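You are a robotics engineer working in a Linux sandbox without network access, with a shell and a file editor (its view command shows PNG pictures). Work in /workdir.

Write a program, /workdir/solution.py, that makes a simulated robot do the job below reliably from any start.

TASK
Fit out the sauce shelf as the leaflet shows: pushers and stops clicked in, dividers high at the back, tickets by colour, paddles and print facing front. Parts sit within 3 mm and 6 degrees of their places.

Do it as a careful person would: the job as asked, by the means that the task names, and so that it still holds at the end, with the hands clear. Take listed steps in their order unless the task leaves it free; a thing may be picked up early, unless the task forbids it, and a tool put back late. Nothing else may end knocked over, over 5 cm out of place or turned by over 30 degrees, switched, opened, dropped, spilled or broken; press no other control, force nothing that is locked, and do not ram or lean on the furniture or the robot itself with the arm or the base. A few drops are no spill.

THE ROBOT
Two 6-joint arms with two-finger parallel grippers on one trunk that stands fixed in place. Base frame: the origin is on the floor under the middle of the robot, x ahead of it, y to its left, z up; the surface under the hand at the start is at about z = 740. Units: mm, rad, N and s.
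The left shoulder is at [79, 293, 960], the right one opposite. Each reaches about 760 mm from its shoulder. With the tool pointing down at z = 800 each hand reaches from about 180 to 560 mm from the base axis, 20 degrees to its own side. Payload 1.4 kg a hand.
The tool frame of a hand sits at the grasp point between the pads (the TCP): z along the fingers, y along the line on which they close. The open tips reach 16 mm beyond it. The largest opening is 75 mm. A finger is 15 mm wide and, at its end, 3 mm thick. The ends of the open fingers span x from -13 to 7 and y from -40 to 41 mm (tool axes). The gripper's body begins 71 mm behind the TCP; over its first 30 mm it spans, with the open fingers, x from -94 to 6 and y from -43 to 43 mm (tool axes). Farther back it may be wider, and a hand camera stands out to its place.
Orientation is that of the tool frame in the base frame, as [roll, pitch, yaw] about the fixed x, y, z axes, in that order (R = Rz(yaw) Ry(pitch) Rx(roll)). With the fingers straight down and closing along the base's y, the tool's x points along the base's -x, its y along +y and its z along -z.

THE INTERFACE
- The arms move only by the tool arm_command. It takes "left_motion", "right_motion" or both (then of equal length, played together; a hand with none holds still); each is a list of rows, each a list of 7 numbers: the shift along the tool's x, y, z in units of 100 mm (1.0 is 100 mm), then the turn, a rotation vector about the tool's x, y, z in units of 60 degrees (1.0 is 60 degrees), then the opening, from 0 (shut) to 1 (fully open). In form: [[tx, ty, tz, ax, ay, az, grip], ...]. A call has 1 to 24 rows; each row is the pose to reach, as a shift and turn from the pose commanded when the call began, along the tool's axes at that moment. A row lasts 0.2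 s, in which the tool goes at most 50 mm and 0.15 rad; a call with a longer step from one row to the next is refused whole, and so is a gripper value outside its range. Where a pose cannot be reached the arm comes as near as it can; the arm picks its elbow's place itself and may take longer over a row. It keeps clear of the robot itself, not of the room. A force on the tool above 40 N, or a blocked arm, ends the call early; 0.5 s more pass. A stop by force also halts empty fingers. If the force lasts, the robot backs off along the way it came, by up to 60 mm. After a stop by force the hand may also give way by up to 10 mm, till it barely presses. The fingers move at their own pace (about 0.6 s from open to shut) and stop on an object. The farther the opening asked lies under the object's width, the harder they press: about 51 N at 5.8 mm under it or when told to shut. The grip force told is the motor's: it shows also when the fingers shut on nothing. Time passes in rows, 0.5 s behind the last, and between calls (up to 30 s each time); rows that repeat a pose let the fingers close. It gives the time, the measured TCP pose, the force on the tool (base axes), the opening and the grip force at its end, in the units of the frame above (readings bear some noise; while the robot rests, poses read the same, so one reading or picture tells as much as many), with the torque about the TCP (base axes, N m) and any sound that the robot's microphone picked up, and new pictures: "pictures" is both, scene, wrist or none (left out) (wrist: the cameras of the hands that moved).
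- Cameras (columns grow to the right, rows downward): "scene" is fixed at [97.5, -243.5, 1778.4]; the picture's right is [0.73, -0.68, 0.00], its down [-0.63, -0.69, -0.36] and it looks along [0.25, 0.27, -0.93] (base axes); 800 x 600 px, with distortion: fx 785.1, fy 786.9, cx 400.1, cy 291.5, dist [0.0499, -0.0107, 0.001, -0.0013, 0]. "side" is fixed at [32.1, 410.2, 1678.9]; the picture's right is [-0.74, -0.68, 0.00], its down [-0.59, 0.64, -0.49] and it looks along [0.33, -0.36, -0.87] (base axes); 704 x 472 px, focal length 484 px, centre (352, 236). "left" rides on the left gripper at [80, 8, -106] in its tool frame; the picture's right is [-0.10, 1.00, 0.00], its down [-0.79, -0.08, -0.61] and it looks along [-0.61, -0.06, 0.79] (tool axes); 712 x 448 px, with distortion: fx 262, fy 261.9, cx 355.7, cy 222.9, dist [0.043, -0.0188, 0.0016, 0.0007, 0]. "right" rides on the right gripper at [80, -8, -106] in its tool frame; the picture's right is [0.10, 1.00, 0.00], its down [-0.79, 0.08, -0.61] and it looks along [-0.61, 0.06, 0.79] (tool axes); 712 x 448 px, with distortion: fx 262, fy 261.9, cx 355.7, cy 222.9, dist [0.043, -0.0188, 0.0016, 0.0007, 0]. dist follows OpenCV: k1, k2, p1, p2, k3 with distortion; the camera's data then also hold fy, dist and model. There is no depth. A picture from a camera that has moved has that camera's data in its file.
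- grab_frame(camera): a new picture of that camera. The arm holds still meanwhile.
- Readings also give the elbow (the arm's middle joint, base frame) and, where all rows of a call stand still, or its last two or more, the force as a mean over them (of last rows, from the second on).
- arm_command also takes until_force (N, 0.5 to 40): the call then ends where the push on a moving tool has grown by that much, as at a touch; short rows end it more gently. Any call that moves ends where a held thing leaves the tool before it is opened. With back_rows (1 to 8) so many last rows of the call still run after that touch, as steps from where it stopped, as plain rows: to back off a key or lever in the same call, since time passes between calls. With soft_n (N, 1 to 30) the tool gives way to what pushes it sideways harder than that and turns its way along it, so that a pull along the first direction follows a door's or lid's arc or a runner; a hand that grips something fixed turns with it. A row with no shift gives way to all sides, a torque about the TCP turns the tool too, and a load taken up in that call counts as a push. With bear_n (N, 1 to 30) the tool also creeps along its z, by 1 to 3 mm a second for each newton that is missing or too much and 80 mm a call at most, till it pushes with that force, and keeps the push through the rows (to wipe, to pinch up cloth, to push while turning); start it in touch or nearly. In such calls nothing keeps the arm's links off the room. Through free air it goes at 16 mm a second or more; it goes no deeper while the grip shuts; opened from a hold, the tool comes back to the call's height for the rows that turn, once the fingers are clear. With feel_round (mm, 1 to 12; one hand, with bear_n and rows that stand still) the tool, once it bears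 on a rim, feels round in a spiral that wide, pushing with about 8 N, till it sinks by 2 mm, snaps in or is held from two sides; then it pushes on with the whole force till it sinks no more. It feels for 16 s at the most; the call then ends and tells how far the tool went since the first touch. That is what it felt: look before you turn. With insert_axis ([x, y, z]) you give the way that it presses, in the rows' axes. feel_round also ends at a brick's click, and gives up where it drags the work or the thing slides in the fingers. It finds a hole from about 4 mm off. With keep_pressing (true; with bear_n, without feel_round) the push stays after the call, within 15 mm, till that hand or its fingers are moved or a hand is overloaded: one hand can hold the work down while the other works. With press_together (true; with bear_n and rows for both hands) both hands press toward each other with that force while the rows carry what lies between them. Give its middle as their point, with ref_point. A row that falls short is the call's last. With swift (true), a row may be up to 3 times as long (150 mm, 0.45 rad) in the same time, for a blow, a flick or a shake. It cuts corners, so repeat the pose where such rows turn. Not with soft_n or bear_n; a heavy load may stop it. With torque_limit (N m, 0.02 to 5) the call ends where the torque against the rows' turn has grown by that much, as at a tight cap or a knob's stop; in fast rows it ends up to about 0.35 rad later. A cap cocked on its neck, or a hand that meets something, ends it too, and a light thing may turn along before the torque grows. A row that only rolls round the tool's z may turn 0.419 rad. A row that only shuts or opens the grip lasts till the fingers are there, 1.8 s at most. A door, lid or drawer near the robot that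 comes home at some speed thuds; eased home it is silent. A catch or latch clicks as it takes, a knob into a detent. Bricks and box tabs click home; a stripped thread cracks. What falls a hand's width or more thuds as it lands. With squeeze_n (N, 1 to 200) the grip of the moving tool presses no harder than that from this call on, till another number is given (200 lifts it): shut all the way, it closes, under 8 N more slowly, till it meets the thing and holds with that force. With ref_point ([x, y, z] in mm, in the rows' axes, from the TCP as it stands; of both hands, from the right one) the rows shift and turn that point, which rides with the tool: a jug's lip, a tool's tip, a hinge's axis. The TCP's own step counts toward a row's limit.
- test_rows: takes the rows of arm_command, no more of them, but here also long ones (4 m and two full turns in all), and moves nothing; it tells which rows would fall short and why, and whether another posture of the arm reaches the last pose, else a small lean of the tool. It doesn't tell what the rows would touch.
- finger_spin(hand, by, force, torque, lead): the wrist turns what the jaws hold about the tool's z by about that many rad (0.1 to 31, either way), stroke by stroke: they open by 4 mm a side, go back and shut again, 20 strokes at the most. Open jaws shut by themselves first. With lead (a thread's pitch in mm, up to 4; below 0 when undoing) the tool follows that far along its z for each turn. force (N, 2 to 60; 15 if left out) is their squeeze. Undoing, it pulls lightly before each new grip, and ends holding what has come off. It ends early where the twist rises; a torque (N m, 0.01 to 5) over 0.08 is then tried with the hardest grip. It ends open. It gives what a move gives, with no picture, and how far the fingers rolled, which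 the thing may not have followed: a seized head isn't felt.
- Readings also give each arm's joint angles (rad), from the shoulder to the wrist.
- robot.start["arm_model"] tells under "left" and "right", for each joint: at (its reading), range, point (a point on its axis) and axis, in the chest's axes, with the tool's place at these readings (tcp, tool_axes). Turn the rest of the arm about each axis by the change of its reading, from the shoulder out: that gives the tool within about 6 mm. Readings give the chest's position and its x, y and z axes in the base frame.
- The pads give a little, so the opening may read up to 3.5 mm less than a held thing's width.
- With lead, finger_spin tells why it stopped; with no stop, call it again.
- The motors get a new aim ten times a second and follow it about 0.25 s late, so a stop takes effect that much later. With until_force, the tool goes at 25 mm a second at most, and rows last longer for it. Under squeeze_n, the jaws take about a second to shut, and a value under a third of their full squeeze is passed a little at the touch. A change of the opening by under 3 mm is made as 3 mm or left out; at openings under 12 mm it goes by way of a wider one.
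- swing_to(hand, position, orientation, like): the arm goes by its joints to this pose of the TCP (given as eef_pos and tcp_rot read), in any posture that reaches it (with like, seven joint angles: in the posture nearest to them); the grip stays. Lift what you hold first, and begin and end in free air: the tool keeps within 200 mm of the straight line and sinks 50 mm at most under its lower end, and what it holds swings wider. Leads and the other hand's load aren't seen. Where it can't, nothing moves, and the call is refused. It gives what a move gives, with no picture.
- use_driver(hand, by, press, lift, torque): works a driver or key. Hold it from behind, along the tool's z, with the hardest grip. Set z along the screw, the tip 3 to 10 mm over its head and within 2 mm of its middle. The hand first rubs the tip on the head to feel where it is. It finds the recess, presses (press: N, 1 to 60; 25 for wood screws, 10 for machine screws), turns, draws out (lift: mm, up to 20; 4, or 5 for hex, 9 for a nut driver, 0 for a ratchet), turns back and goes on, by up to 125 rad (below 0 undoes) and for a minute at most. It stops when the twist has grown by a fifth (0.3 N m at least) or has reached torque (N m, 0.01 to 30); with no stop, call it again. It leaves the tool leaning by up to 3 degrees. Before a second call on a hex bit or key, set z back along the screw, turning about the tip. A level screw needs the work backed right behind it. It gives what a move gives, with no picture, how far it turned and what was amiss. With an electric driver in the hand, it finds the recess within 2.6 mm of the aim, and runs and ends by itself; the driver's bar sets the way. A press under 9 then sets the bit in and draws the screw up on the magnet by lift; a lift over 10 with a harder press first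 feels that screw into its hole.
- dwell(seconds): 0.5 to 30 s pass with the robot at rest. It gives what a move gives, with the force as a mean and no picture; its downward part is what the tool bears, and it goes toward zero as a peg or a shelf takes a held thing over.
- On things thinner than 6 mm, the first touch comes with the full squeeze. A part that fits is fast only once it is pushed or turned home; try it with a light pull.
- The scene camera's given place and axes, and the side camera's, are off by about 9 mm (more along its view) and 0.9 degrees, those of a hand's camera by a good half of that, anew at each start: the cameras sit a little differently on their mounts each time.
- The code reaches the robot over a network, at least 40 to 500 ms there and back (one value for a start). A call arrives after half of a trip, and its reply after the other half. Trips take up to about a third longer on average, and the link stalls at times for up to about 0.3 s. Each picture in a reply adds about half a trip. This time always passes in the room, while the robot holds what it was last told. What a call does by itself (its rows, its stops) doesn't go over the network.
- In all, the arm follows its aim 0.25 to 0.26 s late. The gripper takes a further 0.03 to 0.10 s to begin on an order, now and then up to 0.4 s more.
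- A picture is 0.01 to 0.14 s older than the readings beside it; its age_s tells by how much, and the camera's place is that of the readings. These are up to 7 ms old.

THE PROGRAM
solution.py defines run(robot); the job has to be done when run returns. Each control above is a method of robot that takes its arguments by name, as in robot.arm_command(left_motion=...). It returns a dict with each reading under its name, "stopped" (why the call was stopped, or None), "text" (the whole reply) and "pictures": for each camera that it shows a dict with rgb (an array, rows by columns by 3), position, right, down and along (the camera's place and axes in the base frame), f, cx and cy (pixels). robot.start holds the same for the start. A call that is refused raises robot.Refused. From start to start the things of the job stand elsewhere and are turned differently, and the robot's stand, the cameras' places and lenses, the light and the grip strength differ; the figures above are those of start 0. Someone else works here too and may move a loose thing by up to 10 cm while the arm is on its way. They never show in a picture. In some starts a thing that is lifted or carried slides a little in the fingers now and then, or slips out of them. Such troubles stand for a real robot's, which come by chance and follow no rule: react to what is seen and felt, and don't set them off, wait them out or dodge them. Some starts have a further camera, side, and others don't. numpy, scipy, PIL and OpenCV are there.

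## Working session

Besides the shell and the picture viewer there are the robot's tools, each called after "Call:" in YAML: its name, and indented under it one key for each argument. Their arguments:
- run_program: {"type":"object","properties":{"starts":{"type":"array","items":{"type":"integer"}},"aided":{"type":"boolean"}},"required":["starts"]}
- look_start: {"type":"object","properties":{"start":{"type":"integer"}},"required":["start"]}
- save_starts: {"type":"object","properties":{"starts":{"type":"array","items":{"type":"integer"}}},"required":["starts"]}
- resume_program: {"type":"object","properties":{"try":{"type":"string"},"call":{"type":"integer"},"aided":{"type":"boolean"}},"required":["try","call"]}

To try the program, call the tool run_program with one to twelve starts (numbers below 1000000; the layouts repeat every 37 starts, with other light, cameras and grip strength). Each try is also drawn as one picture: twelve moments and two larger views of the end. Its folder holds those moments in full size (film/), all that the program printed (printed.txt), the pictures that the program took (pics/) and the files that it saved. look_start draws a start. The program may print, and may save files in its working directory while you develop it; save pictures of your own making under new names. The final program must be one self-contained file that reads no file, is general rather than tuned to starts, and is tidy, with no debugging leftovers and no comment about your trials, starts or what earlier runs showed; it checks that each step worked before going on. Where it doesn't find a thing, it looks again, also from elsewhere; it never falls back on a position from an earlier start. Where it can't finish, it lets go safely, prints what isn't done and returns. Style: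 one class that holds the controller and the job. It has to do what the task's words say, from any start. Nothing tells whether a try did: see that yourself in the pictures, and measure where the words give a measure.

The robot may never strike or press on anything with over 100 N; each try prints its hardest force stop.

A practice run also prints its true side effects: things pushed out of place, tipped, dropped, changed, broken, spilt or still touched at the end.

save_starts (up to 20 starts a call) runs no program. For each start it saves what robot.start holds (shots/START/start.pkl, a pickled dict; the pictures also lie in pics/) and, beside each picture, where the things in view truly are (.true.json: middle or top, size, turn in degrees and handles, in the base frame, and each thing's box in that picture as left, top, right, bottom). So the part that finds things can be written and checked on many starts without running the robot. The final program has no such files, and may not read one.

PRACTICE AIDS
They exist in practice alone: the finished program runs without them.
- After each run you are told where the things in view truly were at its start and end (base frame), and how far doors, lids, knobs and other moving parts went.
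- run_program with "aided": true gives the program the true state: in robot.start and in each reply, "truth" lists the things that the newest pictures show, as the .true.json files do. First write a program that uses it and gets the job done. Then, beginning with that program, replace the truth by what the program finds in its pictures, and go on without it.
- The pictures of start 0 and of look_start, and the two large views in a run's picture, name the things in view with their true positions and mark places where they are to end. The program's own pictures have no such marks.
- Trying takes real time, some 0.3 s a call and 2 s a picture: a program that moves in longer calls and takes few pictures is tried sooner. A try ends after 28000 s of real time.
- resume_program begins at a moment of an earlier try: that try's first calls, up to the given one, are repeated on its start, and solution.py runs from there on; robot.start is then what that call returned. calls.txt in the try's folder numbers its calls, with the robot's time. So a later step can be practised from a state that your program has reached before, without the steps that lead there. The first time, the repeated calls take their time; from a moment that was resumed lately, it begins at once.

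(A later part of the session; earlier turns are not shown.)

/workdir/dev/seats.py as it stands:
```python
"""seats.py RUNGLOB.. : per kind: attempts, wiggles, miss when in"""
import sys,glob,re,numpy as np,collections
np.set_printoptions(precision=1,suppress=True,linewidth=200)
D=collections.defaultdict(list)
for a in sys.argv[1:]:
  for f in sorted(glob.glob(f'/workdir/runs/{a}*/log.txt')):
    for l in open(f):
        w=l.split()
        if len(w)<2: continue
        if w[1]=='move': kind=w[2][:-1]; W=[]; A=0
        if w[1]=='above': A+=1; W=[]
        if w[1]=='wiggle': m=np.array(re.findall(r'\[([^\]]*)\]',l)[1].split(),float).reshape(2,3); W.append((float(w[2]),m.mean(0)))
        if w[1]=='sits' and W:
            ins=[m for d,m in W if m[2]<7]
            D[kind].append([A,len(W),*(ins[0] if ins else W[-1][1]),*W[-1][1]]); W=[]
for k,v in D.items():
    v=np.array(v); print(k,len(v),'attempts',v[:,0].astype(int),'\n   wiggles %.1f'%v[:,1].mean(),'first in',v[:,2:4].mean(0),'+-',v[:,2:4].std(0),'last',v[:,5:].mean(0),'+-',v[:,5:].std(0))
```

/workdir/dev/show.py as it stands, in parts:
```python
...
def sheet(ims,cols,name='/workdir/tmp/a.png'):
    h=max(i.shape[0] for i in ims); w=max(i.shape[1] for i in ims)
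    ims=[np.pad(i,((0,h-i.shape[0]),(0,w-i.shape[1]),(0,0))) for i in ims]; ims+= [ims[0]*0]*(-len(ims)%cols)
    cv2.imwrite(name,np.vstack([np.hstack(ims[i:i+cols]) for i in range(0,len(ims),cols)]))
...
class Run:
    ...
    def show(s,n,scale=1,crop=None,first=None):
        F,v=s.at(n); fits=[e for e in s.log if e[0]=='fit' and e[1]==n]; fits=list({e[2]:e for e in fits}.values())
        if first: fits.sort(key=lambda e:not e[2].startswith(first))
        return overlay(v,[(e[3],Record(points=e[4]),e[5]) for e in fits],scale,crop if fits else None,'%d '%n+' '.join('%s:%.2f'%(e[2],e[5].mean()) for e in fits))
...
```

Call:
run_program:
  starts: [2,4,11,101,103,105,107,109,112,114,116,118]

```text
start 2: the program ran to its end; ended at 1314 s after 892 calls; force stops 0; side effects: none; picture: runs/029_start2/film.png
truly, at the start (base frame, mm): lane divider middle [450.0, 331.0, 775.0], turned -90.0 degrees; lane divider middle [450.0, 373.0, 775.0], turned -90.0 degrees; lane divider middle [450.0, 415.0, 775.0], turned -90.0 degrees; lane divider middle [450.0, 457.0, 775.0], turned -90.0 degrees; marinara ticket middle [515.0, -233.0, 758.0], turned -90.0 degrees; pesto ticket middle [575.0, -233.0, 758.0], turned -90.0 degrees; alfredo ticket middle [455.0, -233.0, 758.0], turned -90.0 degrees; header sign middle [450.0, 503.0, 800.0], turned 0.0 degrees; pusher middle [288.0, -72.0, 769.0], turned -71.0 degrees; front stop middle [455.0, -137.0, 766.0], turned -90.0 degrees; pusher middle [298.0, -174.0, 769.0], turned -70.0 degrees; front stop middle [515.0, -137.0, 766.0], turned -90.0 degrees; pusher middle [379.0, -219.0, 769.0], turned -63.0 degrees; front stop middle [575.0, -137.0, 766.0], turned -90.0 degrees; sauce shelf middle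 [460.0, 110.0, 752.0], turned -90.0 degrees; punch carrier middle [495.0, -635.0, 751.0], turned -90.0 degrees
truly, at the end (base frame, mm): lane divider middle [459.0, -22.0, 785.0], turned -90.0 degrees; lane divider middle [459.0, 67.0, 785.0], turned -90.0 degrees; lane divider middle [459.0, 154.0, 785.0], turned -90.0 degrees; lane divider middle [459.0, 242.0, 785.0], turned -90.0 degrees; marinara ticket middle [353.0, 198.0, 768.0], turned -90.0 degrees; pesto ticket middle [353.0, 110.0, 768.0], turned -90.0 degrees; alfredo ticket middle [353.0, 22.0, 768.0], turned -90.0 degrees; header sign middle [560.0, 111.0, 810.0], turned -90.0 degrees; pusher middle [505.0, 198.0, 783.0], turned -90.0 degrees; front stop middle [380.0, 198.0, 776.0], turned -90.0 degrees; pusher middle [505.0, 22.0, 783.0], turned -90.0 degrees; front stop middle [380.0, 110.0, 776.0], turned -90.0 degrees; pusher middle [505.0, 110.0, 783.0], turned -91.0 degrees; front stop middle [380.0, 22.0, 776.0], turned -90.0 degrees; sealed dip cup middle [335.0, 648.0, 760.0], turned -90.0 degrees; frozen spinach stromboli middle [475.0, 648.0, 756.0], turned -93.0 degrees
Mishap: the header doesn't sit right
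Mishap: the header doesn't sit right
Mishap: the header doesn't sit right
Mishap: the header doesn't sit right
Mishap: the header doesn't sit right
Mishap: the header doesn't sit right
Mishap: the header doesn't sit right
Mishap: the header doesn't sit right
Not fitted: header
calls 892 robot t 1313.8 real 1175 in calls 1031

start 4: the program ran to its end; ended at 1014 s after 770 calls; force stops 0; side effects: none; picture: runs/029_start4/film.png
truly, at the start (base frame, mm): lane divider middle [500.0, 181.0, 775.0], turned -90.0 degrees; lane divider middle [500.0, 223.0, 775.0], turned -90.0 degrees; lane divider middle [500.0, 265.0, 775.0], turned -90.0 degrees; lane divider middle [500.0, 307.0, 775.0], turned -90.0 degrees; marinara ticket middle [565.0, -383.0, 758.0], turned -90.0 degrees; pesto ticket middle [625.0, -383.0, 758.0], turned -90.0 degrees; alfredo ticket middle [505.0, -383.0, 758.0], turned -90.0 degrees; header sign middle [500.0, 353.0, 800.0], turned 0.0 degrees; pusher middle [352.0, -209.0, 769.0], turned -75.0 degrees; front stop middle [505.0, -287.0, 766.0], turned -90.0 degrees; pusher middle [357.0, -345.0, 759.0], turned 34.0 degrees; front stop middle [565.0, -287.0, 766.0], turned -90.0 degrees; pusher middle [427.0, -435.0, 759.0], turned 82.0 degrees; front stop middle [625.0, -287.0, 766.0], turned -90.0 degrees; sealed dip cup middle [385.0, 498.0, 760.0], turned -90.0 degrees; frozen spinach stromboli middle [525.0, 498.0, 756.0], turned -93.0 degrees
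truly, at the end (base frame, mm): lane divider middle [503.0, -169.0, 785.0], turned -90.0 degrees; lane divider middle [505.0, -78.0, 785.0], turned -90.0 degrees; lane divider middle [504.0, 7.0, 785.0], turned -90.0 degrees; lane divider middle [504.0, 94.0, 785.0], turned -90.0 degrees; marinara ticket middle [398.0, 50.0, 768.0], turned -90.0 degrees; pesto ticket middle [398.0, -38.0, 768.0], turned -90.0 degrees; alfredo ticket middle [397.0, -125.0, 768.0], turned -90.0 degrees; header sign middle [605.0, -39.0, 810.0], turned -90.0 degrees; pusher middle [550.0, 50.0, 783.0], turned -89.0 degrees; front stop middle [426.0, 51.0, 776.0], turned -90.0 degrees; pusher middle [549.0, -126.0, 783.0], turned -90.0 degrees; front stop middle [425.0, -37.0, 776.0], turned -90.0 degrees; pusher middle [550.0, -38.0, 783.0], turned -90.0 degrees; front stop middle [425.0, -125.0, 776.0], turned -90.0 degrees; sealed dip cup middle [385.0, 498.0, 760.0], turned -90.0 degrees; brown pizza box inner wall middle [480.0, 595.0, 741.0], turned to 0.0 degrees (shut 90.0, open 0.0)
truly, parts that move: brown pizza box left front ear turns from 90 (shut) to 0 (open) degrees: 0 at the start, 0 to 0 on the way, 0 at the end; brown pizza box inner wall turns from 90 (shut) to 0 (open) degrees: 0 at the start, 0 to 0 on the way, 0 at the end
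Mishap: the header isn't where it was
Mishap: the header isn't where it was
Mishap: something is in the right hand's way
Mishap: something is in the right hand's way
Mishap: something is in the right hand's way
Mishap: something is in the right hand's way
Mishap: something is in the right hand's way
Mishap: something is in the right hand's way
Not fitted: divider, header
calls 770 robot t 1014.5 real 926 in calls 814

start 11: the program ran to its end; ended at 1118 s after 685 calls; force stops 0; side effects: none; picture: runs/029_start11/film.png
truly, at the start (base frame, mm): lane divider middle [550.0, 131.0, 775.0], turned -90.0 degrees; lane divider middle [550.0, 173.0, 775.0], turned -90.0 degrees; lane divider middle [550.0, 215.0, 775.0], turned -90.0 degrees; lane divider middle [550.0, 257.0, 775.0], turned -90.0 degrees; marinara ticket middle [615.0, -433.0, 758.0], turned -90.0 degrees; pesto ticket middle [675.0, -433.0, 758.0], turned -90.0 degrees; alfredo ticket middle [555.0, -433.0, 758.0], turned -90.0 degrees; header sign middle [550.0, 303.0, 800.0], turned 0.0 degrees; pusher middle [474.0, -315.0, 769.0], turned -75.0 degrees; front stop middle [555.0, -337.0, 766.0], turned -90.0 degrees; pusher middle [418.0, -397.0, 769.0], turned -123.0 degrees; front stop middle [615.0, -337.0, 766.0], turned -90.0 degrees; pusher middle [476.0, -479.0, 769.0], turned -85.0 degrees; front stop middle [675.0, -337.0, 766.0], turned -90.0 degrees; sealed dip cup middle [435.0, 448.0, 760.0], turned -90.0 degrees; brown pizza box left front ear middle [404.0, 598.0, 741.0], turned to 0.0 degrees (shut 90.0, open 0.0)
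truly, at the end (base frame, mm): lane divider middle [464.0, -225.0, 785.0], turned -92.0 degrees; lane divider middle [467.0, -137.0, 785.0], turned -92.0 degrees; lane divider middle [470.0, -49.0, 785.0], turned -92.0 degrees; lane divider middle [474.0, 39.0, 785.0], turned -92.0 degrees; marinara ticket middle [365.0, -1.0, 768.0], turned -92.0 degrees; pesto ticket middle [362.0, -90.0, 768.0], turned -92.0 degrees; alfredo ticket middle [359.0, -177.0, 768.0], turned -92.0 degrees; header sign middle [550.0, 303.0, 800.0], turned 0.0 degrees; pusher middle [517.0, -7.0, 783.0], turned -93.0 degrees; front stop middle [393.0, -2.0, 776.0], turned -92.0 degrees; pusher middle [514.0, -95.0, 783.0], turned -92.0 degrees; front stop middle [389.0, -90.0, 776.0], turned -92.0 degrees; pusher middle [510.0, -183.0, 783.0], turned -92.0 degrees; front stop middle [386.0, -178.0, 776.0], turned -92.0 degrees; sealed dip cup middle [435.0, 448.0, 760.0], turned -90.0 degrees; brown pizza box left front ear middle [404.0, 598.0, 741.0], turned to 0.0 degrees (shut 90.0, open 0.0)
truly, parts that move: brown pizza box left front ear turns from 90 (shut) to 0 (open) degrees: 0 at the start, 0 to 0 on the way, 0 at the end
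Mishap: the ticket doesn't sit right
Mishap: no hand can bring a ticket to its place
Mishap: no hand can bring a ticket to its place
Mishap: no hand can bring a ticket to its place
Mishap: no hand can bring a ticket to its place
Mishap: no hand can bring a ticket to its place
Mishap: no hand can bring a ticket to its place
Mishap: no hand can bring a ticket to its place
Not fitted: ticket, header
The shelf has not been pushed back to its place.
calls 685 robot t 1118.0 real 1028 in calls 862

start 101: the program ran to its end; ended at 798 s after 597 calls; force stops 0; side effects: none; picture: runs/029_start101/film.png
truly, at the start (base frame, mm): lane divider middle [450.0, 231.0, 775.0], turned -90.0 degrees; lane divider middle [450.0, 273.0, 775.0], turned -90.0 degrees; lane divider middle [450.0, 315.0, 775.0], turned -90.0 degrees; lane divider middle [450.0, 357.0, 775.0], turned -90.0 degrees; marinara ticket middle [515.0, -333.0, 758.0], turned -90.0 degrees; pesto ticket middle [575.0, -333.0, 758.0], turned -90.0 degrees; alfredo ticket middle [455.0, -333.0, 758.0], turned -90.0 degrees; header sign middle [450.0, 403.0, 800.0], turned 0.0 degrees; pusher middle [310.0, -206.0, 759.0], turned -168.0 degrees; front stop middle [455.0, -237.0, 766.0], turned -90.0 degrees; pusher middle [300.0, -289.0, 769.0], turned -109.0 degrees; front stop middle [515.0, -237.0, 766.0], turned -90.0 degrees; pusher middle [357.0, -382.0, 769.0], turned -87.0 degrees; front stop middle [575.0, -237.0, 766.0], turned -90.0 degrees; sauce shelf middle [460.0, 10.0, 752.0], turned -90.0 degrees; punch carrier middle [495.0, -735.0, 751.0], turned -90.0 degrees
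truly, at the end (base frame, mm): lane divider middle [459.0, -122.0, 785.0], turned -90.0 degrees; lane divider middle [459.0, -34.0, 785.0], turned -90.0 degrees; lane divider middle [460.0, 54.0, 785.0], turned -90.0 degrees; lane divider middle [459.0, 142.0, 785.0], turned -90.0 degrees; marinara ticket middle [353.0, 97.0, 768.0], turned -90.0 degrees; pesto ticket middle [353.0, 9.0, 768.0], turned -90.0 degrees; alfredo ticket middle [353.0, -79.0, 768.0], turned -90.0 degrees; header sign middle [450.0, 403.0, 800.0], turned 0.0 degrees; pusher middle [505.0, -78.0, 783.0], turned -90.0 degrees; front stop middle [381.0, 98.0, 776.0], turned -90.0 degrees; pusher middle [505.0, 10.0, 783.0], turned -90.0 degrees; front stop middle [381.0, 10.0, 776.0], turned -90.0 degrees; pusher middle [505.0, 98.0, 783.0], turned -90.0 degrees; front stop middle [381.0, -78.0, 776.0], turned -90.0 degrees; sealed dip cup middle [335.0, 548.0, 760.0], turned -90.0 degrees; brown pizza box left front ear middle [304.0, 698.0, 741.0], turned to 0.0 degrees (shut 90.0, open 0.0)
truly, parts that move: brown pizza box left front ear turns from 90 (shut) to 0 (open) degrees: 0 at the start, 0 to 0 on the way, 0 at the end
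Mishap: the ticket doesn't sit right
Mishap: no hand can bring a ticket to its place
Mishap: no hand can bring a ticket to its place
Mishap: no hand can bring a ticket to its place
Mishap: no hand can bring a ticket to its place
Mishap: no hand can bring a ticket to its place
Mishap: no hand can bring a ticket to its place
Mishap: no hand can bring a ticket to its place
Not fitted: ticket, header
calls 597 robot t 797.7 real 725 in calls 587

start 103: the program ran to its end; ended at 1119 s after 838 calls; force stops 0; side effects: none; picture: runs/029_start103/film.png
truly, at the start (base frame, mm): lane divider middle [550.0, 231.0, 775.0], turned -90.0 degrees; lane divider middle [550.0, 273.0, 775.0], turned -90.0 degrees; lane divider middle [550.0, 315.0, 775.0], turned -90.0 degrees; lane divider middle [550.0, 357.0, 775.0], turned -90.0 degrees; marinara ticket middle [615.0, -333.0, 758.0], turned -90.0 degrees; pesto ticket middle [675.0, -333.0, 758.0], turned -90.0 degrees; alfredo ticket middle [555.0, -333.0, 758.0], turned -90.0 degrees; header sign middle [550.0, 403.0, 800.0], turned 0.0 degrees; pusher middle [418.0, -218.0, 759.0], turned 24.0 degrees; front stop middle [555.0, -237.0, 766.0], turned -90.0 degrees; pusher middle [427.0, -302.0, 759.0], turned -11.0 degrees; front stop middle [615.0, -237.0, 766.0], turned -90.0 degrees; pusher middle [457.0, -378.0, 759.0], turned -105.0 degrees; front stop middle [675.0, -237.0, 766.0], turned -90.0 degrees; sealed dip cup middle [435.0, 548.0, 760.0], turned -90.0 degrees; brown pizza box left front ear middle [404.0, 698.0, 741.0], turned to 0.0 degrees (shut 90.0, open 0.0)
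truly, at the end (base frame, mm): lane divider middle [550.0, -123.0, 785.0], turned -90.0 degrees; lane divider middle [550.0, -39.0, 785.0], turned -90.0 degrees; lane divider middle [550.0, 49.0, 785.0], turned -90.0 degrees; lane divider middle [548.0, 140.0, 785.0], turned -90.0 degrees; marinara ticket middle [442.0, 96.0, 768.0], turned -90.0 degrees; pesto ticket middle [443.0, 8.0, 768.0], turned -90.0 degrees; alfredo ticket middle [444.0, -79.0, 768.0], turned -90.0 degrees; header sign middle [650.0, 9.0, 810.0], turned -90.0 degrees; pusher middle [596.0, -79.0, 783.0], turned -90.0 degrees; front stop middle [470.0, 96.0, 776.0], turned -90.0 degrees; pusher middle [594.0, 97.0, 783.0], turned -89.0 degrees; front stop middle [471.0, 8.0, 776.0], turned -90.0 degrees; pusher middle [595.0, 9.0, 783.0], turned -89.0 degrees; front stop middle [471.0, -80.0, 776.0], turned -90.0 degrees; sealed dip cup middle [435.0, 548.0, 760.0], turned -90.0 degrees; brown pizza box left front ear middle [404.0, 698.0, 741.0], turned to 0.0 degrees (shut 90.0, open 0.0)
truly, parts that move: brown pizza box left front ear turns from 90 (shut) to 0 (open) degrees: 0 at the start, 0 to 0 on the way, 0 at the end
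Mishap: something is in the right hand's way
Mishap: something is in the left hand's way
Mishap: something is in the left hand's way
Mishap: something is in the left hand's way
Mishap: something is in the left hand's way
Mishap: something is in the left hand's way
Mishap: something is in the left hand's way
Mishap: something is in the left hand's way
Not fitted: header
calls 838 robot t 1119.0 real 1047 in calls 913

start 105: the program ran to its end; ended at 1117 s after 873 calls; force stops 0; side effects: none; picture: runs/029_start105/film.png
truly, at the start (base frame, mm): lane divider middle [500.0, 181.0, 775.0], turned -90.0 degrees; lane divider middle [500.0, 223.0, 775.0], turned -90.0 degrees; lane divider middle [500.0, 265.0, 775.0], turned -90.0 degrees; lane divider middle [500.0, 307.0, 775.0], turned -90.0 degrees; marinara ticket middle [565.0, -383.0, 758.0], turned -90.0 degrees; pesto ticket middle [625.0, -383.0, 758.0], turned -90.0 degrees; alfredo ticket middle [505.0, -383.0, 758.0], turned -90.0 degrees; header sign middle [500.0, 353.0, 800.0], turned 0.0 degrees; pusher middle [387.0, -245.0, 769.0], turned -87.0 degrees; front stop middle [505.0, -287.0, 766.0], turned -90.0 degrees; pusher middle [357.0, -331.0, 759.0], turned 166.0 degrees; front stop middle [565.0, -287.0, 766.0], turned -90.0 degrees; pusher middle [343.0, -425.0, 769.0], turned -79.0 degrees; front stop middle [625.0, -287.0, 766.0], turned -90.0 degrees; sauce shelf middle [510.0, -40.0, 752.0], turned -90.0 degrees; punch carrier middle [545.0, -785.0, 751.0], turned -90.0 degrees
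truly, at the end (base frame, mm): lane divider middle [454.0, -163.0, 785.0], turned -88.0 degrees; lane divider middle [450.0, -79.0, 785.0], turned -88.0 degrees; lane divider middle [447.0, 13.0, 785.0], turned -88.0 degrees; lane divider middle [444.0, 100.0, 785.0], turned -88.0 degrees; marinara ticket middle [340.0, 53.0, 768.0], turned -88.0 degrees; pesto ticket middle [343.0, -35.0, 768.0], turned -88.0 degrees; alfredo ticket middle [346.0, -123.0, 768.0], turned -88.0 degrees; header sign middle [550.0, -28.0, 810.0], turned -88.0 degrees; pusher middle [491.0, 58.0, 783.0], turned -88.0 degrees; front stop middle [367.0, 54.0, 776.0], turned -88.0 degrees; pusher middle [497.0, -117.0, 783.0], turned -88.0 degrees; front stop middle [370.0, -34.0, 776.0], turned -88.0 degrees; pusher middle [494.0, -30.0, 783.0], turned -88.0 degrees; front stop middle [373.0, -122.0, 776.0], turned -88.0 degrees; sealed dip cup middle [385.0, 498.0, 760.0], turned -90.0 degrees; brown pizza box inner wall middle [480.0, 595.0, 741.0], turned to 0.0 degrees (shut 90.0, open 0.0)
truly, parts that move: brown pizza box left front ear turns from 90 (shut) to 0 (open) degrees: 0 at the start, 0 to 0 on the way, 0 at the end; brown pizza box inner wall turns from 90 (shut) to 0 (open) degrees: 0 at the start, 0 to 0 on the way, 0 at the end
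Mishap: the header doesn't sit right
Mishap: the header doesn't go in
Mishap: something is in the right hand's way
Mishap: something is in the left hand's way
Mishap: the right arm stopped short (out of reach)
Mishap: the right arm stopped short (out of reach)
Mishap: the right arm stopped short (out of reach)
Mishap: the right arm stopped short (out of reach)
The shelf has not been pushed back to its place.
calls 873 robot t 1116.6 real 1122 in calls 988

start 107: the program ran to its end; ended at 326 s after 216 calls; force stops 0; side effects: none; picture: runs/029_start107/film.png
truly, at the start (base frame, mm): lane divider middle [500.0, 181.0, 775.0], turned -90.0 degrees; lane divider middle [500.0, 223.0, 775.0], turned -90.0 degrees; lane divider middle [500.0, 265.0, 775.0], turned -90.0 degrees; lane divider middle [500.0, 307.0, 775.0], turned -90.0 degrees; marinara ticket middle [565.0, -383.0, 758.0], turned -90.0 degrees; pesto ticket middle [625.0, -383.0, 758.0], turned -90.0 degrees; alfredo ticket middle [505.0, -383.0, 758.0], turned -90.0 degrees; header sign middle [500.0, 353.0, 800.0], turned 0.0 degrees; pusher middle [384.0, -263.0, 759.0], turned -112.0 degrees; front stop middle [505.0, -287.0, 766.0], turned -90.0 degrees; pusher middle [361.0, -338.0, 769.0], turned -91.0 degrees; front stop middle [565.0, -287.0, 766.0], turned -90.0 degrees; pusher middle [398.0, -423.0, 759.0], turned 119.0 degrees; front stop middle [625.0, -287.0, 766.0], turned -90.0 degrees; sealed dip cup middle [385.0, 498.0, 760.0], turned -90.0 degrees; frozen spinach stromboli middle [525.0, 498.0, 756.0], turned -93.0 degrees
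truly, at the end (base frame, mm): lane divider middle [500.0, 181.0, 775.0], turned -90.0 degrees; lane divider middle [500.0, 223.0, 775.0], turned -90.0 degrees; lane divider middle [500.0, 265.0, 775.0], turned -90.0 degrees; lane divider middle [500.0, 307.0, 775.0], turned -90.0 degrees; marinara ticket middle [565.0, -383.0, 758.0], turned -90.0 degrees; pesto ticket middle [625.0, -383.0, 758.0], turned -90.0 degrees; alfredo ticket middle [505.0, -383.0, 758.0], turned -90.0 degrees; header sign middle [500.0, 353.0, 800.0], turned 0.0 degrees; pusher middle [429.0, -247.0, 769.0], turned -91.0 degrees; front stop middle [505.0, -287.0, 766.0], turned -90.0 degrees; pusher middle [524.0, 49.0, 783.0], turned -90.0 degrees; front stop middle [565.0, -287.0, 766.0], turned -90.0 degrees; pusher middle [398.0, -423.0, 759.0], turned 119.0 degrees; front stop middle [625.0, -287.0, 766.0], turned -90.0 degrees; sealed dip cup middle [385.0, 498.0, 760.0], turned -90.0 degrees; brown pizza box left front ear middle [354.0, 648.0, 741.0], turned to 0.0 degrees (shut 90.0, open 0.0)
truly, parts that move: brown pizza box left front ear turns from 90 (shut) to 0 (open) degrees: 0 at the start, 0 to 0 on the way, 0 at the end
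Mishap: something is in the right hand's way
Mishap: something is in the right hand's way
Mishap: something is in the right hand's way
Mishap: something is in the right hand's way
Mishap: something is in the right hand's way
Mishap: something is in the right hand's way
Mishap: something is in the right hand's way
Mishap: something is in the right hand's way
Not fitted: pusher, pusher, stop, stop, stop, divider, divider, divider, divider, ticket, ticket, ticket, header
The shelf has not been pushed back to its place.
calls 216 robot t 325.8 real 381 in calls 279

start 109: the program ran to its end; ended at 748 s after 567 calls; force stops 0; side effects: none; picture: runs/029_start109/film.png
truly, at the start (base frame, mm): lane divider middle [500.0, 281.0, 775.0], turned -90.0 degrees; lane divider middle [500.0, 323.0, 775.0], turned -90.0 degrees; lane divider middle [500.0, 365.0, 775.0], turned -90.0 degrees; lane divider middle [500.0, 407.0, 775.0], turned -90.0 degrees; marinara ticket middle [565.0, -283.0, 758.0], turned -90.0 degrees; pesto ticket middle [625.0, -283.0, 758.0], turned -90.0 degrees; alfredo ticket middle [505.0, -283.0, 758.0], turned -90.0 degrees; header sign middle [500.0, 453.0, 800.0], turned 0.0 degrees; pusher middle [361.0, -159.0, 769.0], turned -74.0 degrees; front stop middle [505.0, -187.0, 766.0], turned -90.0 degrees; pusher middle [428.0, -230.0, 769.0], turned -92.0 degrees; front stop middle [565.0, -187.0, 766.0], turned -90.0 degrees; pusher middle [395.0, -314.0, 769.0], turned -60.0 degrees; front stop middle [625.0, -187.0, 766.0], turned -90.0 degrees; sauce shelf middle [510.0, 60.0, 752.0], turned -90.0 degrees; punch carrier middle [545.0, -685.0, 751.0], turned -90.0 degrees
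truly, at the end (base frame, mm): lane divider middle [468.0, -72.0, 785.0], turned -89.0 degrees; lane divider middle [467.0, 16.0, 785.0], turned -89.0 degrees; lane divider middle [466.0, 103.0, 785.0], turned -89.0 degrees; lane divider middle [464.0, 192.0, 785.0], turned -89.0 degrees; marinara ticket middle [359.0, 145.0, 768.0], turned -89.0 degrees; pesto ticket middle [361.0, 57.0, 768.0], turned -89.0 degrees; alfredo ticket middle [362.0, -31.0, 768.0], turned -89.0 degrees; header sign middle [500.0, 453.0, 800.0], turned 0.0 degrees; pusher middle [510.0, 148.0, 783.0], turned -89.0 degrees; front stop middle [386.0, 146.0, 776.0], turned -89.0 degrees; pusher middle [512.0, 61.0, 783.0], turned -90.0 degrees; front stop middle [387.0, 58.0, 776.0], turned -89.0 degrees; pusher middle [514.0, -27.0, 783.0], turned -89.0 degrees; front stop middle [389.0, -30.0, 776.0], turned -89.0 degrees; sealed dip cup middle [385.0, 598.0, 760.0], turned -90.0 degrees; brown pizza box left front ear middle [354.0, 748.0, 741.0], turned to 0.0 degrees (shut 90.0, open 0.0)
truly, parts that move: brown pizza box left front ear turns from 90 (shut) to 0 (open) degrees: 0 at the start, 0 to 0 on the way, 0 at the end
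Mishap: the ticket doesn't sit right
Mishap: no hand can bring a ticket to its place
Mishap: no hand can bring a ticket to its place
Mishap: no hand can bring a ticket to its place
Mishap: no hand can bring a ticket to its place
Mishap: no hand can bring a ticket to its place
Mishap: no hand can bring a ticket to its place
Mishap: no hand can bring a ticket to its place
Not fitted: ticket, header
The shelf has not been pushed back to its place.
calls 567 robot t 747.8 real 659 in calls 531

start 112: the program ran to its end; ended at 1992 s after 998 calls; force stops 0; side effects: none; picture: runs/029_start112/film.png
truly, at the start (base frame, mm): lane divider middle [500.0, 281.0, 775.0], turned -90.0 degrees; lane divider middle [500.0, 323.0, 775.0], turned -90.0 degrees; lane divider middle [500.0, 365.0, 775.0], turned -90.0 degrees; lane divider middle [500.0, 407.0, 775.0], turned -90.0 degrees; marinara ticket middle [565.0, -283.0, 758.0], turned -90.0 degrees; pesto ticket middle [625.0, -283.0, 758.0], turned -90.0 degrees; alfredo ticket middle [505.0, -283.0, 758.0], turned -90.0 degrees; header sign middle [500.0, 453.0, 800.0], turned 0.0 degrees; pusher middle [386.0, -157.0, 759.0], turned 121.0 degrees; front stop middle [505.0, -187.0, 766.0], turned -90.0 degrees; pusher middle [372.0, -251.0, 769.0], turned -88.0 degrees; front stop middle [565.0, -187.0, 766.0], turned -90.0 degrees; pusher middle [403.0, -326.0, 769.0], turned -110.0 degrees; front stop middle [625.0, -187.0, 766.0], turned -90.0 degrees; sauce shelf middle [510.0, 60.0, 752.0], turned -90.0 degrees; punch carrier middle [545.0, -685.0, 751.0], turned -90.0 degrees
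truly, at the end (base frame, mm): lane divider middle [453.0, -69.0, 785.0], turned -93.0 degrees; lane divider middle [458.0, 19.0, 785.0], turned -93.0 degrees; lane divider middle [462.0, 107.0, 785.0], turned -93.0 degrees; lane divider middle [467.0, 194.0, 785.0], turned -93.0 degrees; marinara ticket middle [359.0, 156.0, 768.0], turned -93.0 degrees; pesto ticket middle [354.0, 68.0, 768.0], turned -93.0 degrees; alfredo ticket middle [349.0, -20.0, 768.0], turned -93.0 degrees; header sign middle [555.0, 56.0, 810.0], turned -93.0 degrees; pusher middle [500.0, -28.0, 783.0], turned -93.0 degrees; front stop middle [386.0, 155.0, 776.0], turned -94.0 degrees; pusher middle [511.0, 147.0, 783.0], turned -93.0 degrees; front stop middle [381.0, 67.0, 776.0], turned -94.0 degrees; pusher middle [506.0, 60.0, 783.0], turned -94.0 degrees; front stop middle [376.0, -21.0, 776.0], turned -94.0 degrees; sealed dip cup middle [385.0, 598.0, 760.0], turned -90.0 degrees; brown pizza box left front ear middle [354.0, 748.0, 741.0], turned to 0.0 degrees (shut 90.0, open 0.0)
truly, parts that move: brown pizza box left front ear turns from 90 (shut) to 0 (open) degrees: 0 at the start, 0 to 0 on the way, 0 at the end
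Mishap: the header doesn't sit right
Mishap: the header doesn't sit right
Mishap: the header doesn't sit right
Mishap: the shelf isn't where it was
Mishap: a shelf is nowhere to be seen
Mishap: a shelf is nowhere to be seen
Mishap: a shelf is nowhere to be seen
Mishap: a shelf is nowhere to be seen
Not fitted: header
The shelf has not been pushed back to its place.
calls 998 robot t 1991.7 real 1886 in calls 1147

start 114: the program ran to its end; ended at 899 s after 637 calls; force stops 0; side effects: none; picture: runs/029_start114/film.png
truly, at the start (base frame, mm): lane divider middle [500.0, 281.0, 775.0], turned -90.0 degrees; lane divider middle [500.0, 323.0, 775.0], turned -90.0 degrees; lane divider middle [500.0, 365.0, 775.0], turned -90.0 degrees; lane divider middle [500.0, 407.0, 775.0], turned -90.0 degrees; marinara ticket middle [565.0, -283.0, 758.0], turned -90.0 degrees; pesto ticket middle [625.0, -283.0, 758.0], turned -90.0 degrees; alfredo ticket middle [505.0, -283.0, 758.0], turned -90.0 degrees; header sign middle [500.0, 453.0, 800.0], turned 0.0 degrees; pusher middle [424.0, -159.0, 759.0], turned 161.0 degrees; front stop middle [505.0, -187.0, 766.0], turned -90.0 degrees; pusher middle [417.0, -240.0, 769.0], turned -99.0 degrees; front stop middle [565.0, -187.0, 766.0], turned -90.0 degrees; pusher middle [380.0, -331.0, 769.0], turned -110.0 degrees; front stop middle [625.0, -187.0, 766.0], turned -90.0 degrees; sauce shelf middle [510.0, 60.0, 752.0], turned -90.0 degrees; punch carrier middle [545.0, -685.0, 751.0], turned -90.0 degrees
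truly, at the end (base frame, mm): lane divider middle [468.0, -73.0, 785.0], turned -90.0 degrees; lane divider middle [468.0, 15.0, 785.0], turned -90.0 degrees; lane divider middle [467.0, 102.0, 785.0], turned -90.0 degrees; lane divider middle [467.0, 191.0, 785.0], turned -90.0 degrees; marinara ticket middle [361.0, 146.0, 768.0], turned -90.0 degrees; pesto ticket middle [362.0, 58.0, 768.0], turned -90.0 degrees; alfredo ticket middle [362.0, -30.0, 768.0], turned -90.0 degrees; header sign middle [500.0, 453.0, 800.0], turned 0.0 degrees; pusher middle [514.0, -29.0, 783.0], turned -90.0 degrees; front stop middle [389.0, 147.0, 776.0], turned -90.0 degrees; pusher middle [513.0, 147.0, 783.0], turned -90.0 degrees; front stop middle [389.0, 59.0, 776.0], turned -90.0 degrees; pusher middle [514.0, 59.0, 783.0], turned -90.0 degrees; front stop middle [389.0, -29.0, 776.0], turned -90.0 degrees; sealed dip cup middle [385.0, 598.0, 760.0], turned -90.0 degrees; brown pizza box left front ear middle [354.0, 748.0, 741.0], turned to 0.0 degrees (shut 90.0, open 0.0)
truly, parts that move: brown pizza box left front ear turns from 90 (shut) to 0 (open) degrees: 0 at the start, 0 to 0 on the way, 0 at the end
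Mishap: the ticket doesn't sit right
Mishap: no hand can bring a ticket to its place
Mishap: no hand can bring a ticket to its place
Mishap: no hand can bring a ticket to its place
Mishap: no hand can bring a ticket to its place
Mishap: no hand can bring a ticket to its place
Mishap: no hand can bring a ticket to its place
Mishap: no hand can bring a ticket to its place
Not fitted: ticket, header
The shelf has not been pushed back to its place.
calls 637 robot t 899.1 real 805 in calls 632

start 116: the program ran to its end; ended at 844 s after 594 calls; force stops 0; side effects: none; picture: runs/029_start116/film.png
truly, at the start (base frame, mm): lane divider middle [550.0, 231.0, 775.0], turned -90.0 degrees; lane divider middle [550.0, 273.0, 775.0], turned -90.0 degrees; lane divider middle [550.0, 315.0, 775.0], turned -90.0 degrees; lane divider middle [550.0, 357.0, 775.0], turned -90.0 degrees; marinara ticket middle [615.0, -333.0, 758.0], turned -90.0 degrees; pesto ticket middle [675.0, -333.0, 758.0], turned -90.0 degrees; alfredo ticket middle [555.0, -333.0, 758.0], turned -90.0 degrees; header sign middle [550.0, 403.0, 800.0], turned 0.0 degrees; pusher middle [414.0, -197.0, 769.0], turned -105.0 degrees; front stop middle [555.0, -237.0, 766.0], turned -90.0 degrees; pusher middle [485.0, -198.0, 769.0], turned -72.0 degrees; front stop middle [615.0, -237.0, 766.0], turned -90.0 degrees; pusher middle [488.0, -335.0, 769.0], turned -91.0 degrees; front stop middle [675.0, -237.0, 766.0], turned -90.0 degrees; sealed dip cup middle [435.0, 548.0, 760.0], turned -90.0 degrees; brown pizza box left front ear middle [404.0, 698.0, 741.0], turned to 0.0 degrees (shut 90.0, open 0.0)
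truly, at the end (base frame, mm): lane divider middle [475.0, -123.0, 785.0], turned -89.0 degrees; lane divider middle [474.0, -36.0, 785.0], turned -89.0 degrees; lane divider middle [472.0, 52.0, 785.0], turned -89.0 degrees; lane divider middle [471.0, 141.0, 785.0], turned -89.0 degrees; marinara ticket middle [366.0, 95.0, 768.0], turned -89.0 degrees; pesto ticket middle [367.0, 7.0, 768.0], turned -89.0 degrees; alfredo ticket middle [368.0, -81.0, 768.0], turned -89.0 degrees; header sign middle [550.0, 403.0, 800.0], turned 0.0 degrees; pusher middle [517.0, 97.0, 783.0], turned -90.0 degrees; front stop middle [393.0, 95.0, 776.0], turned -90.0 degrees; pusher middle [518.0, 9.0, 783.0], turned -90.0 degrees; front stop middle [394.0, 7.0, 776.0], turned -89.0 degrees; pusher middle [520.0, -79.0, 783.0], turned -90.0 degrees; front stop middle [395.0, -81.0, 776.0], turned -89.0 degrees; sealed dip cup middle [435.0, 548.0, 760.0], turned -90.0 degrees; brown pizza box left front ear middle [404.0, 698.0, 741.0], turned to 0.0 degrees (shut 90.0, open 0.0)
truly, parts that move: brown pizza box left front ear turns from 90 (shut) to 0 (open) degrees: 0 at the start, 0 to 0 on the way, 0 at the end
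Mishap: the pusher isn't where it was
Mishap: the ticket doesn't sit right
Mishap: no hand can bring a ticket to its place
Mishap: no hand can bring a ticket to its place
Mishap: no hand can bring a ticket to its place
Mishap: no hand can bring a ticket to its place
Mishap: no hand can bring a ticket to its place
Mishap: no hand can bring a ticket to its place
Not fitted: ticket, header
The shelf has not been pushed back to its place.
calls 594 robot t 843.4 real 729 in calls 600

start 118: the program ran to its end; ended at 1547 s after 938 calls; force stops 0; side effects: none; picture: runs/029_start118/film.png
truly, at the start (base frame, mm): lane divider middle [500.0, 281.0, 775.0], turned -90.0 degrees; lane divider middle [500.0, 323.0, 775.0], turned -90.0 degrees; lane divider middle [500.0, 365.0, 775.0], turned -90.0 degrees; lane divider middle [500.0, 407.0, 775.0], turned -90.0 degrees; marinara ticket middle [565.0, -283.0, 758.0], turned -90.0 degrees; pesto ticket middle [625.0, -283.0, 758.0], turned -90.0 degrees; alfredo ticket middle [505.0, -283.0, 758.0], turned -90.0 degrees; header sign middle [500.0, 453.0, 800.0], turned 0.0 degrees; pusher middle [375.0, -144.0, 769.0], turned -79.0 degrees; front stop middle [505.0, -187.0, 766.0], turned -90.0 degrees; pusher middle [357.0, -228.0, 759.0], turned 179.0 degrees; front stop middle [565.0, -187.0, 766.0], turned -90.0 degrees; pusher middle [358.0, -324.0, 769.0], turned -116.0 degrees; front stop middle [625.0, -187.0, 766.0], turned -90.0 degrees; sealed dip cup middle [385.0, 598.0, 760.0], turned -90.0 degrees; frozen spinach stromboli middle [525.0, 598.0, 756.0], turned -93.0 degrees
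truly, at the end (base frame, mm): lane divider middle [457.0, -76.0, 785.0], turned -92.0 degrees; lane divider middle [460.0, 12.0, 785.0], turned -92.0 degrees; lane divider middle [463.0, 104.0, 785.0], turned -92.0 degrees; lane divider middle [467.0, 188.0, 785.0], turned -92.0 degrees; marinara ticket middle [359.0, 148.0, 768.0], turned -92.0 degrees; pesto ticket middle [356.0, 60.0, 768.0], turned -92.0 degrees; alfredo ticket middle [353.0, -28.0, 768.0], turned -92.0 degrees; header sign middle [569.0, 52.0, 810.0], turned -92.0 degrees; pusher middle [511.0, 142.0, 783.0], turned -93.0 degrees; front stop middle [386.0, 147.0, 776.0], turned -93.0 degrees; pusher middle [504.0, -34.0, 783.0], turned -92.0 degrees; front stop middle [383.0, 59.0, 777.0], turned -92.0 degrees; pusher middle [507.0, 54.0, 783.0], turned -92.0 degrees; front stop middle [380.0, -29.0, 776.0], turned -92.0 degrees; sealed dip cup middle [385.0, 598.0, 760.0], turned -90.0 degrees; brown pizza box left front ear middle [354.0, 748.0, 741.0], turned to 0.0 degrees (shut 90.0, open 0.0)
truly, parts that move: brown pizza box left front ear turns from 90 (shut) to 0 (open) degrees: 0 at the start, 0 to 0 on the way, 0 at the end
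Mishap: the stop doesn't go in
Mishap: something is in the left hand's way
Mishap: something is in the left hand's way
Mishap: something is in the left hand's way
Mishap: the header doesn't go in
Mishap: the shelf isn't where it was
Mishap: something is in the left hand's way
Mishap: the header isn't where it was
Not fitted: header
The shelf has not been pushed back to its place.
calls 938 robot t 1546.8 real 1450 in calls 1299
```

```bash
cd /workdir; grep -h "sits ticket" runs/029*/log.txt | sed 's/  */ /g' | awk '{print $3,$4,$5,$6,$7,$8,$9,$10,$11,$12}' | head -14; for s in 11 101 109 114 116; do grep -B2 "doesn't sit" runs/029_start$s/log.txt | sed 's/  */ /g' | head -2; done; for s in 2 112 105; do grep -B2 "doesn't sit" runs/029_start$s/log.txt | grep -v MISHAP | sed 's/  */ /g' | head -5; done; python dev/seats.py 029
```

```text
ticket0 [ 0.48 -0.26 -1.55] [0.42 1.34 0.33]  
ticket1 [ 0.05 -0.16 -0.77] [ 0.03 -0.09 -0.05] 
ticket2 [ 1.82 -0.27 -3.91] [0.4 5.82 0.15]  
ticket0 [ 0.19 -0.13 -0.62] [-0.15 0.35 -0.24]  
ticket1 [ 0.06 0.11 -0.04] [-0.31 -0.47 -0.32]  
ticket2 [-0.5 0.35 0.62] [-1.17 -1.56 -0.64]   
ticket0 [-0.14 -0.25 -0.68] [ 0.3 -0.01 -0.05]  
ticket1 [ 0.11 0.26 -0.64] [ 0.11 -0.47 -0.02] 
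ticket2 [-0.23 1.03 -1.19] [-0.19 -2.3 -0.49]   
ticket0 [ 0.07 -0.41 -0.7 ] [ 0.23 -0.14 0.19]
ticket1 [ 0.39 -0.26 -0.64] [-0.37 0.88 -0.54]  
ticket2 [-0. 0.2 -0.44] [-1.46 -0.26 -1.02]   
ticket0 [-0.1 -0.33 -0.58] [ 0.47 -0.29 0.36]  
ticket1 [-0. -0.31 -1.01] [ 0.15 -0.09 0.18]  
[635] fit ticket2 OK sh 0.94 n 67 blur 2.5 chi 13 [ 0.65 -0.04 -3.66 -0.77 4.37 -0.78]
[635] sits ticket2 [ 1.39 0.11 -3.67] [-0.77 4.35 -0.78]
[547] fit ticket2 OK sh 0.98 n 66 blur 2.4 chi 18 [ 0.85 -0.25 -3.86 0.4 5.85 0.17]
[547] sits ticket2 [ 1.82 -0.27 -3.91] [0.4 5.82 0.15]
[517] fit ticket2 OK sh 0.96 n 68 blur 2.6 chi 11 [ 0.62 -0.52 -2.62 -0.19 4.87 -0.3 ]
[517] sits ticket2 [ 1.48 -0.41 -2.65] [-0.19 4.84 -0.32]
[587] fit ticket2 OK sh 0.98 n 65 blur 2.3 chi 23 [ 1.04 -0.25 -4.16 0.26 6.83 -0.04]
[587] sits ticket2 [ 2.15 -0.24 -4.25] [ 0.25 6.79 -0.07]
[550] fit ticket2 OK sh 0.99 n 67 blur 2.5 chi 13 [ 0.67 -0.23 -3.14 0.3 5.2 0.36]
[550] sits ticket2 [ 1.58 -0.23 -3.18] [0.29 5.17 0.34]
[544] fit header0 OK sh 0.84 n 169 blur 5.1 chi 10 [-0.16 0. 4.68 1.05 -0.11 -0.45]
[544] sits header0 [-0.31 -1.63 4.57] [ 1.04 -0.1 -0.45]
--
[613] fit header0 OK sh 0.90 n 155 blur 5.0 chi 11 [-0.24 0.77 4.43 0.65 -0.43 -0.47]
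[613] sits header0 [-0.88 -0.38 4.33] [ 0.64 -0.42 -0.49]
[618] fit header0 OK sh 0.85 n 153 blur 5.3 chi 8 [ 1.13 0.05 0.67 3.5 -0.12 -0.7 ]
[618] sits header0 [ 0.8 -5.27 0.47] [ 3.47 -0.11 -0.68]
--
[667] SLID header0
[667] sits header0 [-5.6 -1.54 -1.62] [ 2.14 0.09 -3.26]
[551] fit header0 OK sh 0.92 n 171 blur 4.7 chi 12 [ 0.72 -0.09 4.22 2.05 0.25 -1.05]
[551] sits header0 [ 1. -3.26 4.07] [ 2.03 0.26 -1.02]
pusher 34 attempts [1 1 1 1 1 2 1 1 1 1 1 1 1 1 1 1 1 1 1 1 1 1 1 1 1 1 1 1 1 1 1 1 1 1] 
   wiggles 3.8 first in [ 0.7 -0.1] +- [0.8 0.7] last [ 1.1  0.1 -0.3] +- [1.4 1.7 1.1]
stop 33 attempts [2 1 1 1 1 1 1 1 1 1 1 1 1 1 1 1 1 1 2 1 1 1 1 1 1 1 7 1 1 1 1 1 1] 
   wiggles 4.0 first in [-0.   0.2] +- [0.9 0.9] last [0.3 1.1 0.4] +- [0.9 1.2 0.4]
divider 44 attempts [1 1 1 1 1 1 1 1 1 1 1 1 1 1 1 1 2 1 1 1 1 1 1 1 1 1 1 1 1 1 1 1 1 1 1 1 1 1 1 1 1 1 1 1] 
   wiggles 3.2 first in [-0.5  0.3] +- [1.3 1. ] last [0.  0.  0.4] +- [1.4 0.9 1. ]
ticket 33 attempts [2 1 2 1 3 2 1 1 2 1 1 1 1 5 6 1 1 1 1 1 1 1 1 1 1 1 1 2 1 1 1 1 2] 
   wiggles 4.3 first in [0.7 0.3] +- [0.7 0.7] last [ 0.7  0.4 -0.2] +- [1.2 0.8 0.5]
header 18 attempts [1 1 9 0 1 2 0 1 1 3 1 1 1 0 2 0 1 1] 
   wiggles 2.9 first in [-0.3  0.3] +- [1.3 3.3] last [ 0.1 -1.3  1. ] +- [1.5 2.  2.4]
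```

```bash
cd /workdir && export OMP_NUM_THREADS=1 && cat > dev/zoom.py <<'E'
"""zoom.py THING SCALE RUN:CALL.. : close view of a fit (THING 'full' for whole pictures)"""
from show import *
ims=[]
for a in sys.argv[3:]:
    if ':' in a: r,a=a.split(':'); R=Run(r.replace('_','_start')+'/')
    n=min(R.snaps,key=lambda n:abs(n-int(a))); ims.append(R.show(n,float(sys.argv[2]),None if sys.argv[1]=='full' else (600,440),sys.argv[1]))
sheet(ims,2)
E
python dev/zoom.py ticket 4 029_101:547 029_114:587 029_2:500 029_101:510
```

```text
Traceback (most recent call last):
  File "/workdir/dev/zoom.py", line 5, in <module>
    if ':' in a: r,a=a.split(':'); R=Run(r.replace('_','_start')+'/')
                                     ~~~^^^^^^^^^^^^^^^^^^^^^^^^^^^^^
  File "/workdir/dev/show.py", line 25, in __init__
    s.dir=sorted(glob.glob(f'/workdir/runs/{name}*'))[0]; d=pickle.load(open(s.dir+'/log.pkl','rb')); s.start=d['start']; s.log=d['log']; s.marks=d['marks']
                                                                        ~~~~^^^^^^^^^^^^^^^^^^^^^^^
NotADirectoryError: [Errno 20] Not a directory: '/workdir/runs/029_start101/calls.txt/log.pkl'
```

View /workdir/tmp/a.png

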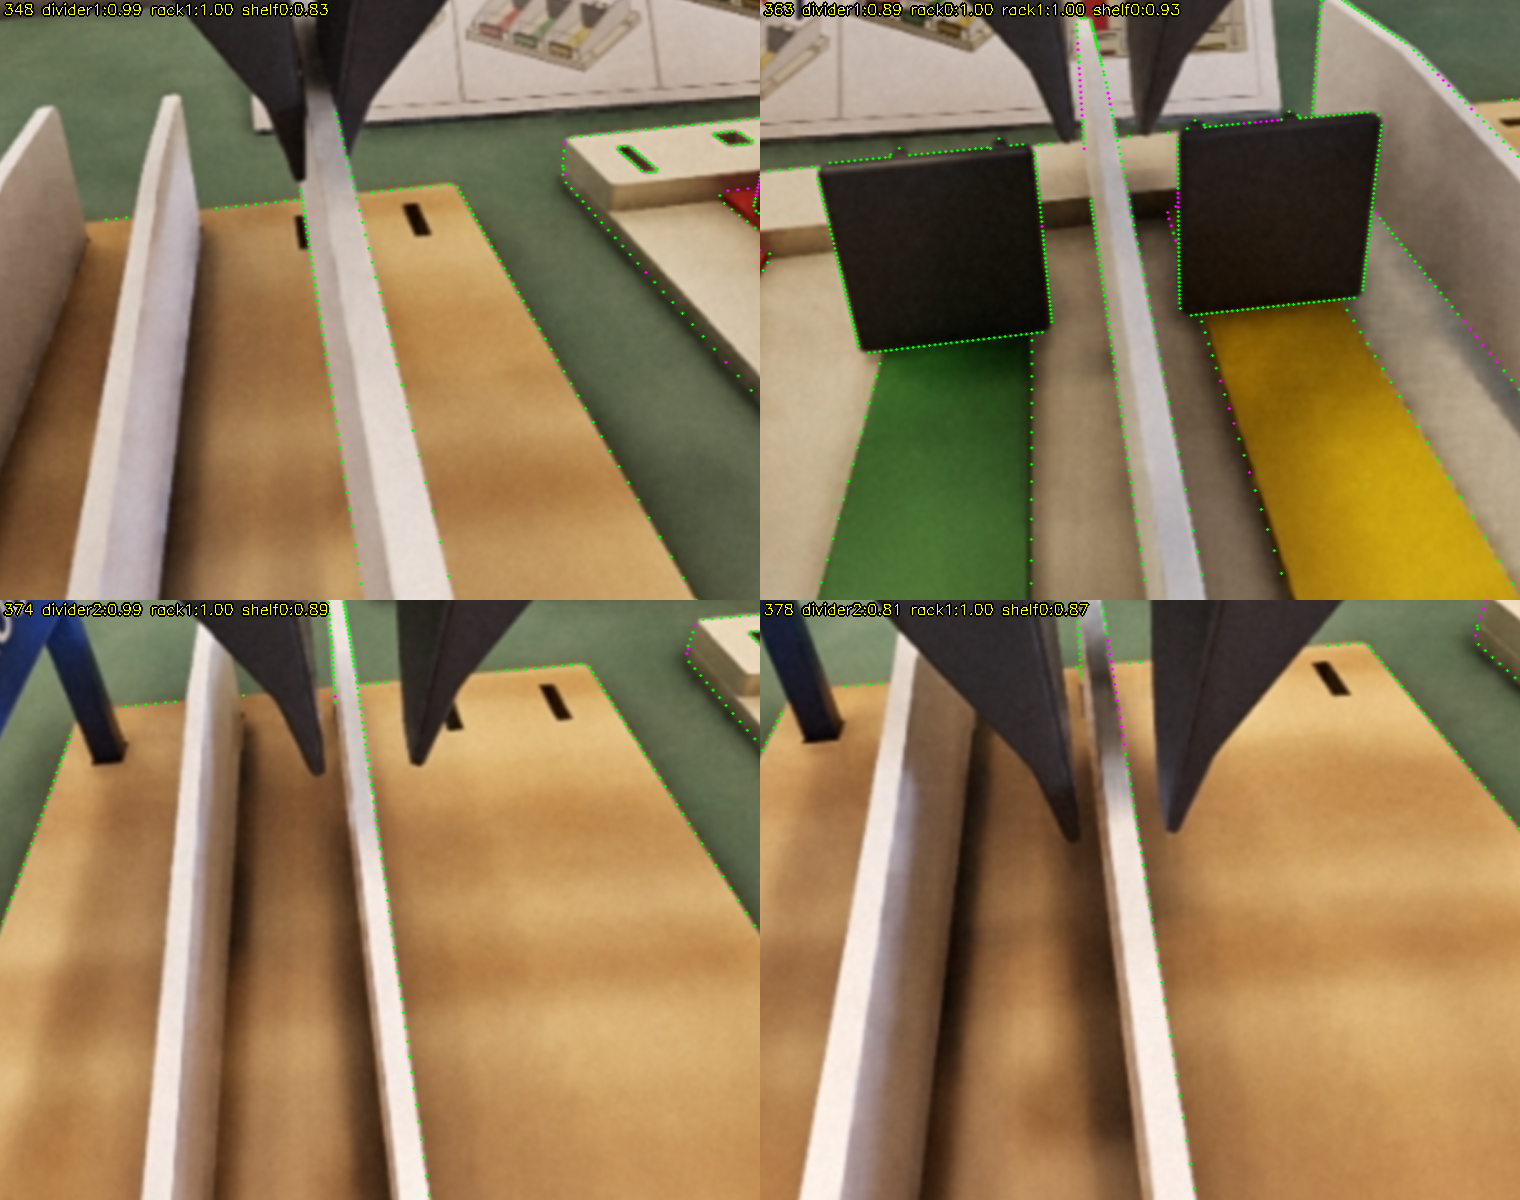

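```bash
cd /workdir && export OMP_NUM_THREADS=1 && sed -i "s|+'/')|)|" dev/zoom.py && rm tmp/a.png; python dev/zoom.py ticket 4 029_101:547 029_114:587
```

```text
(no output)
```

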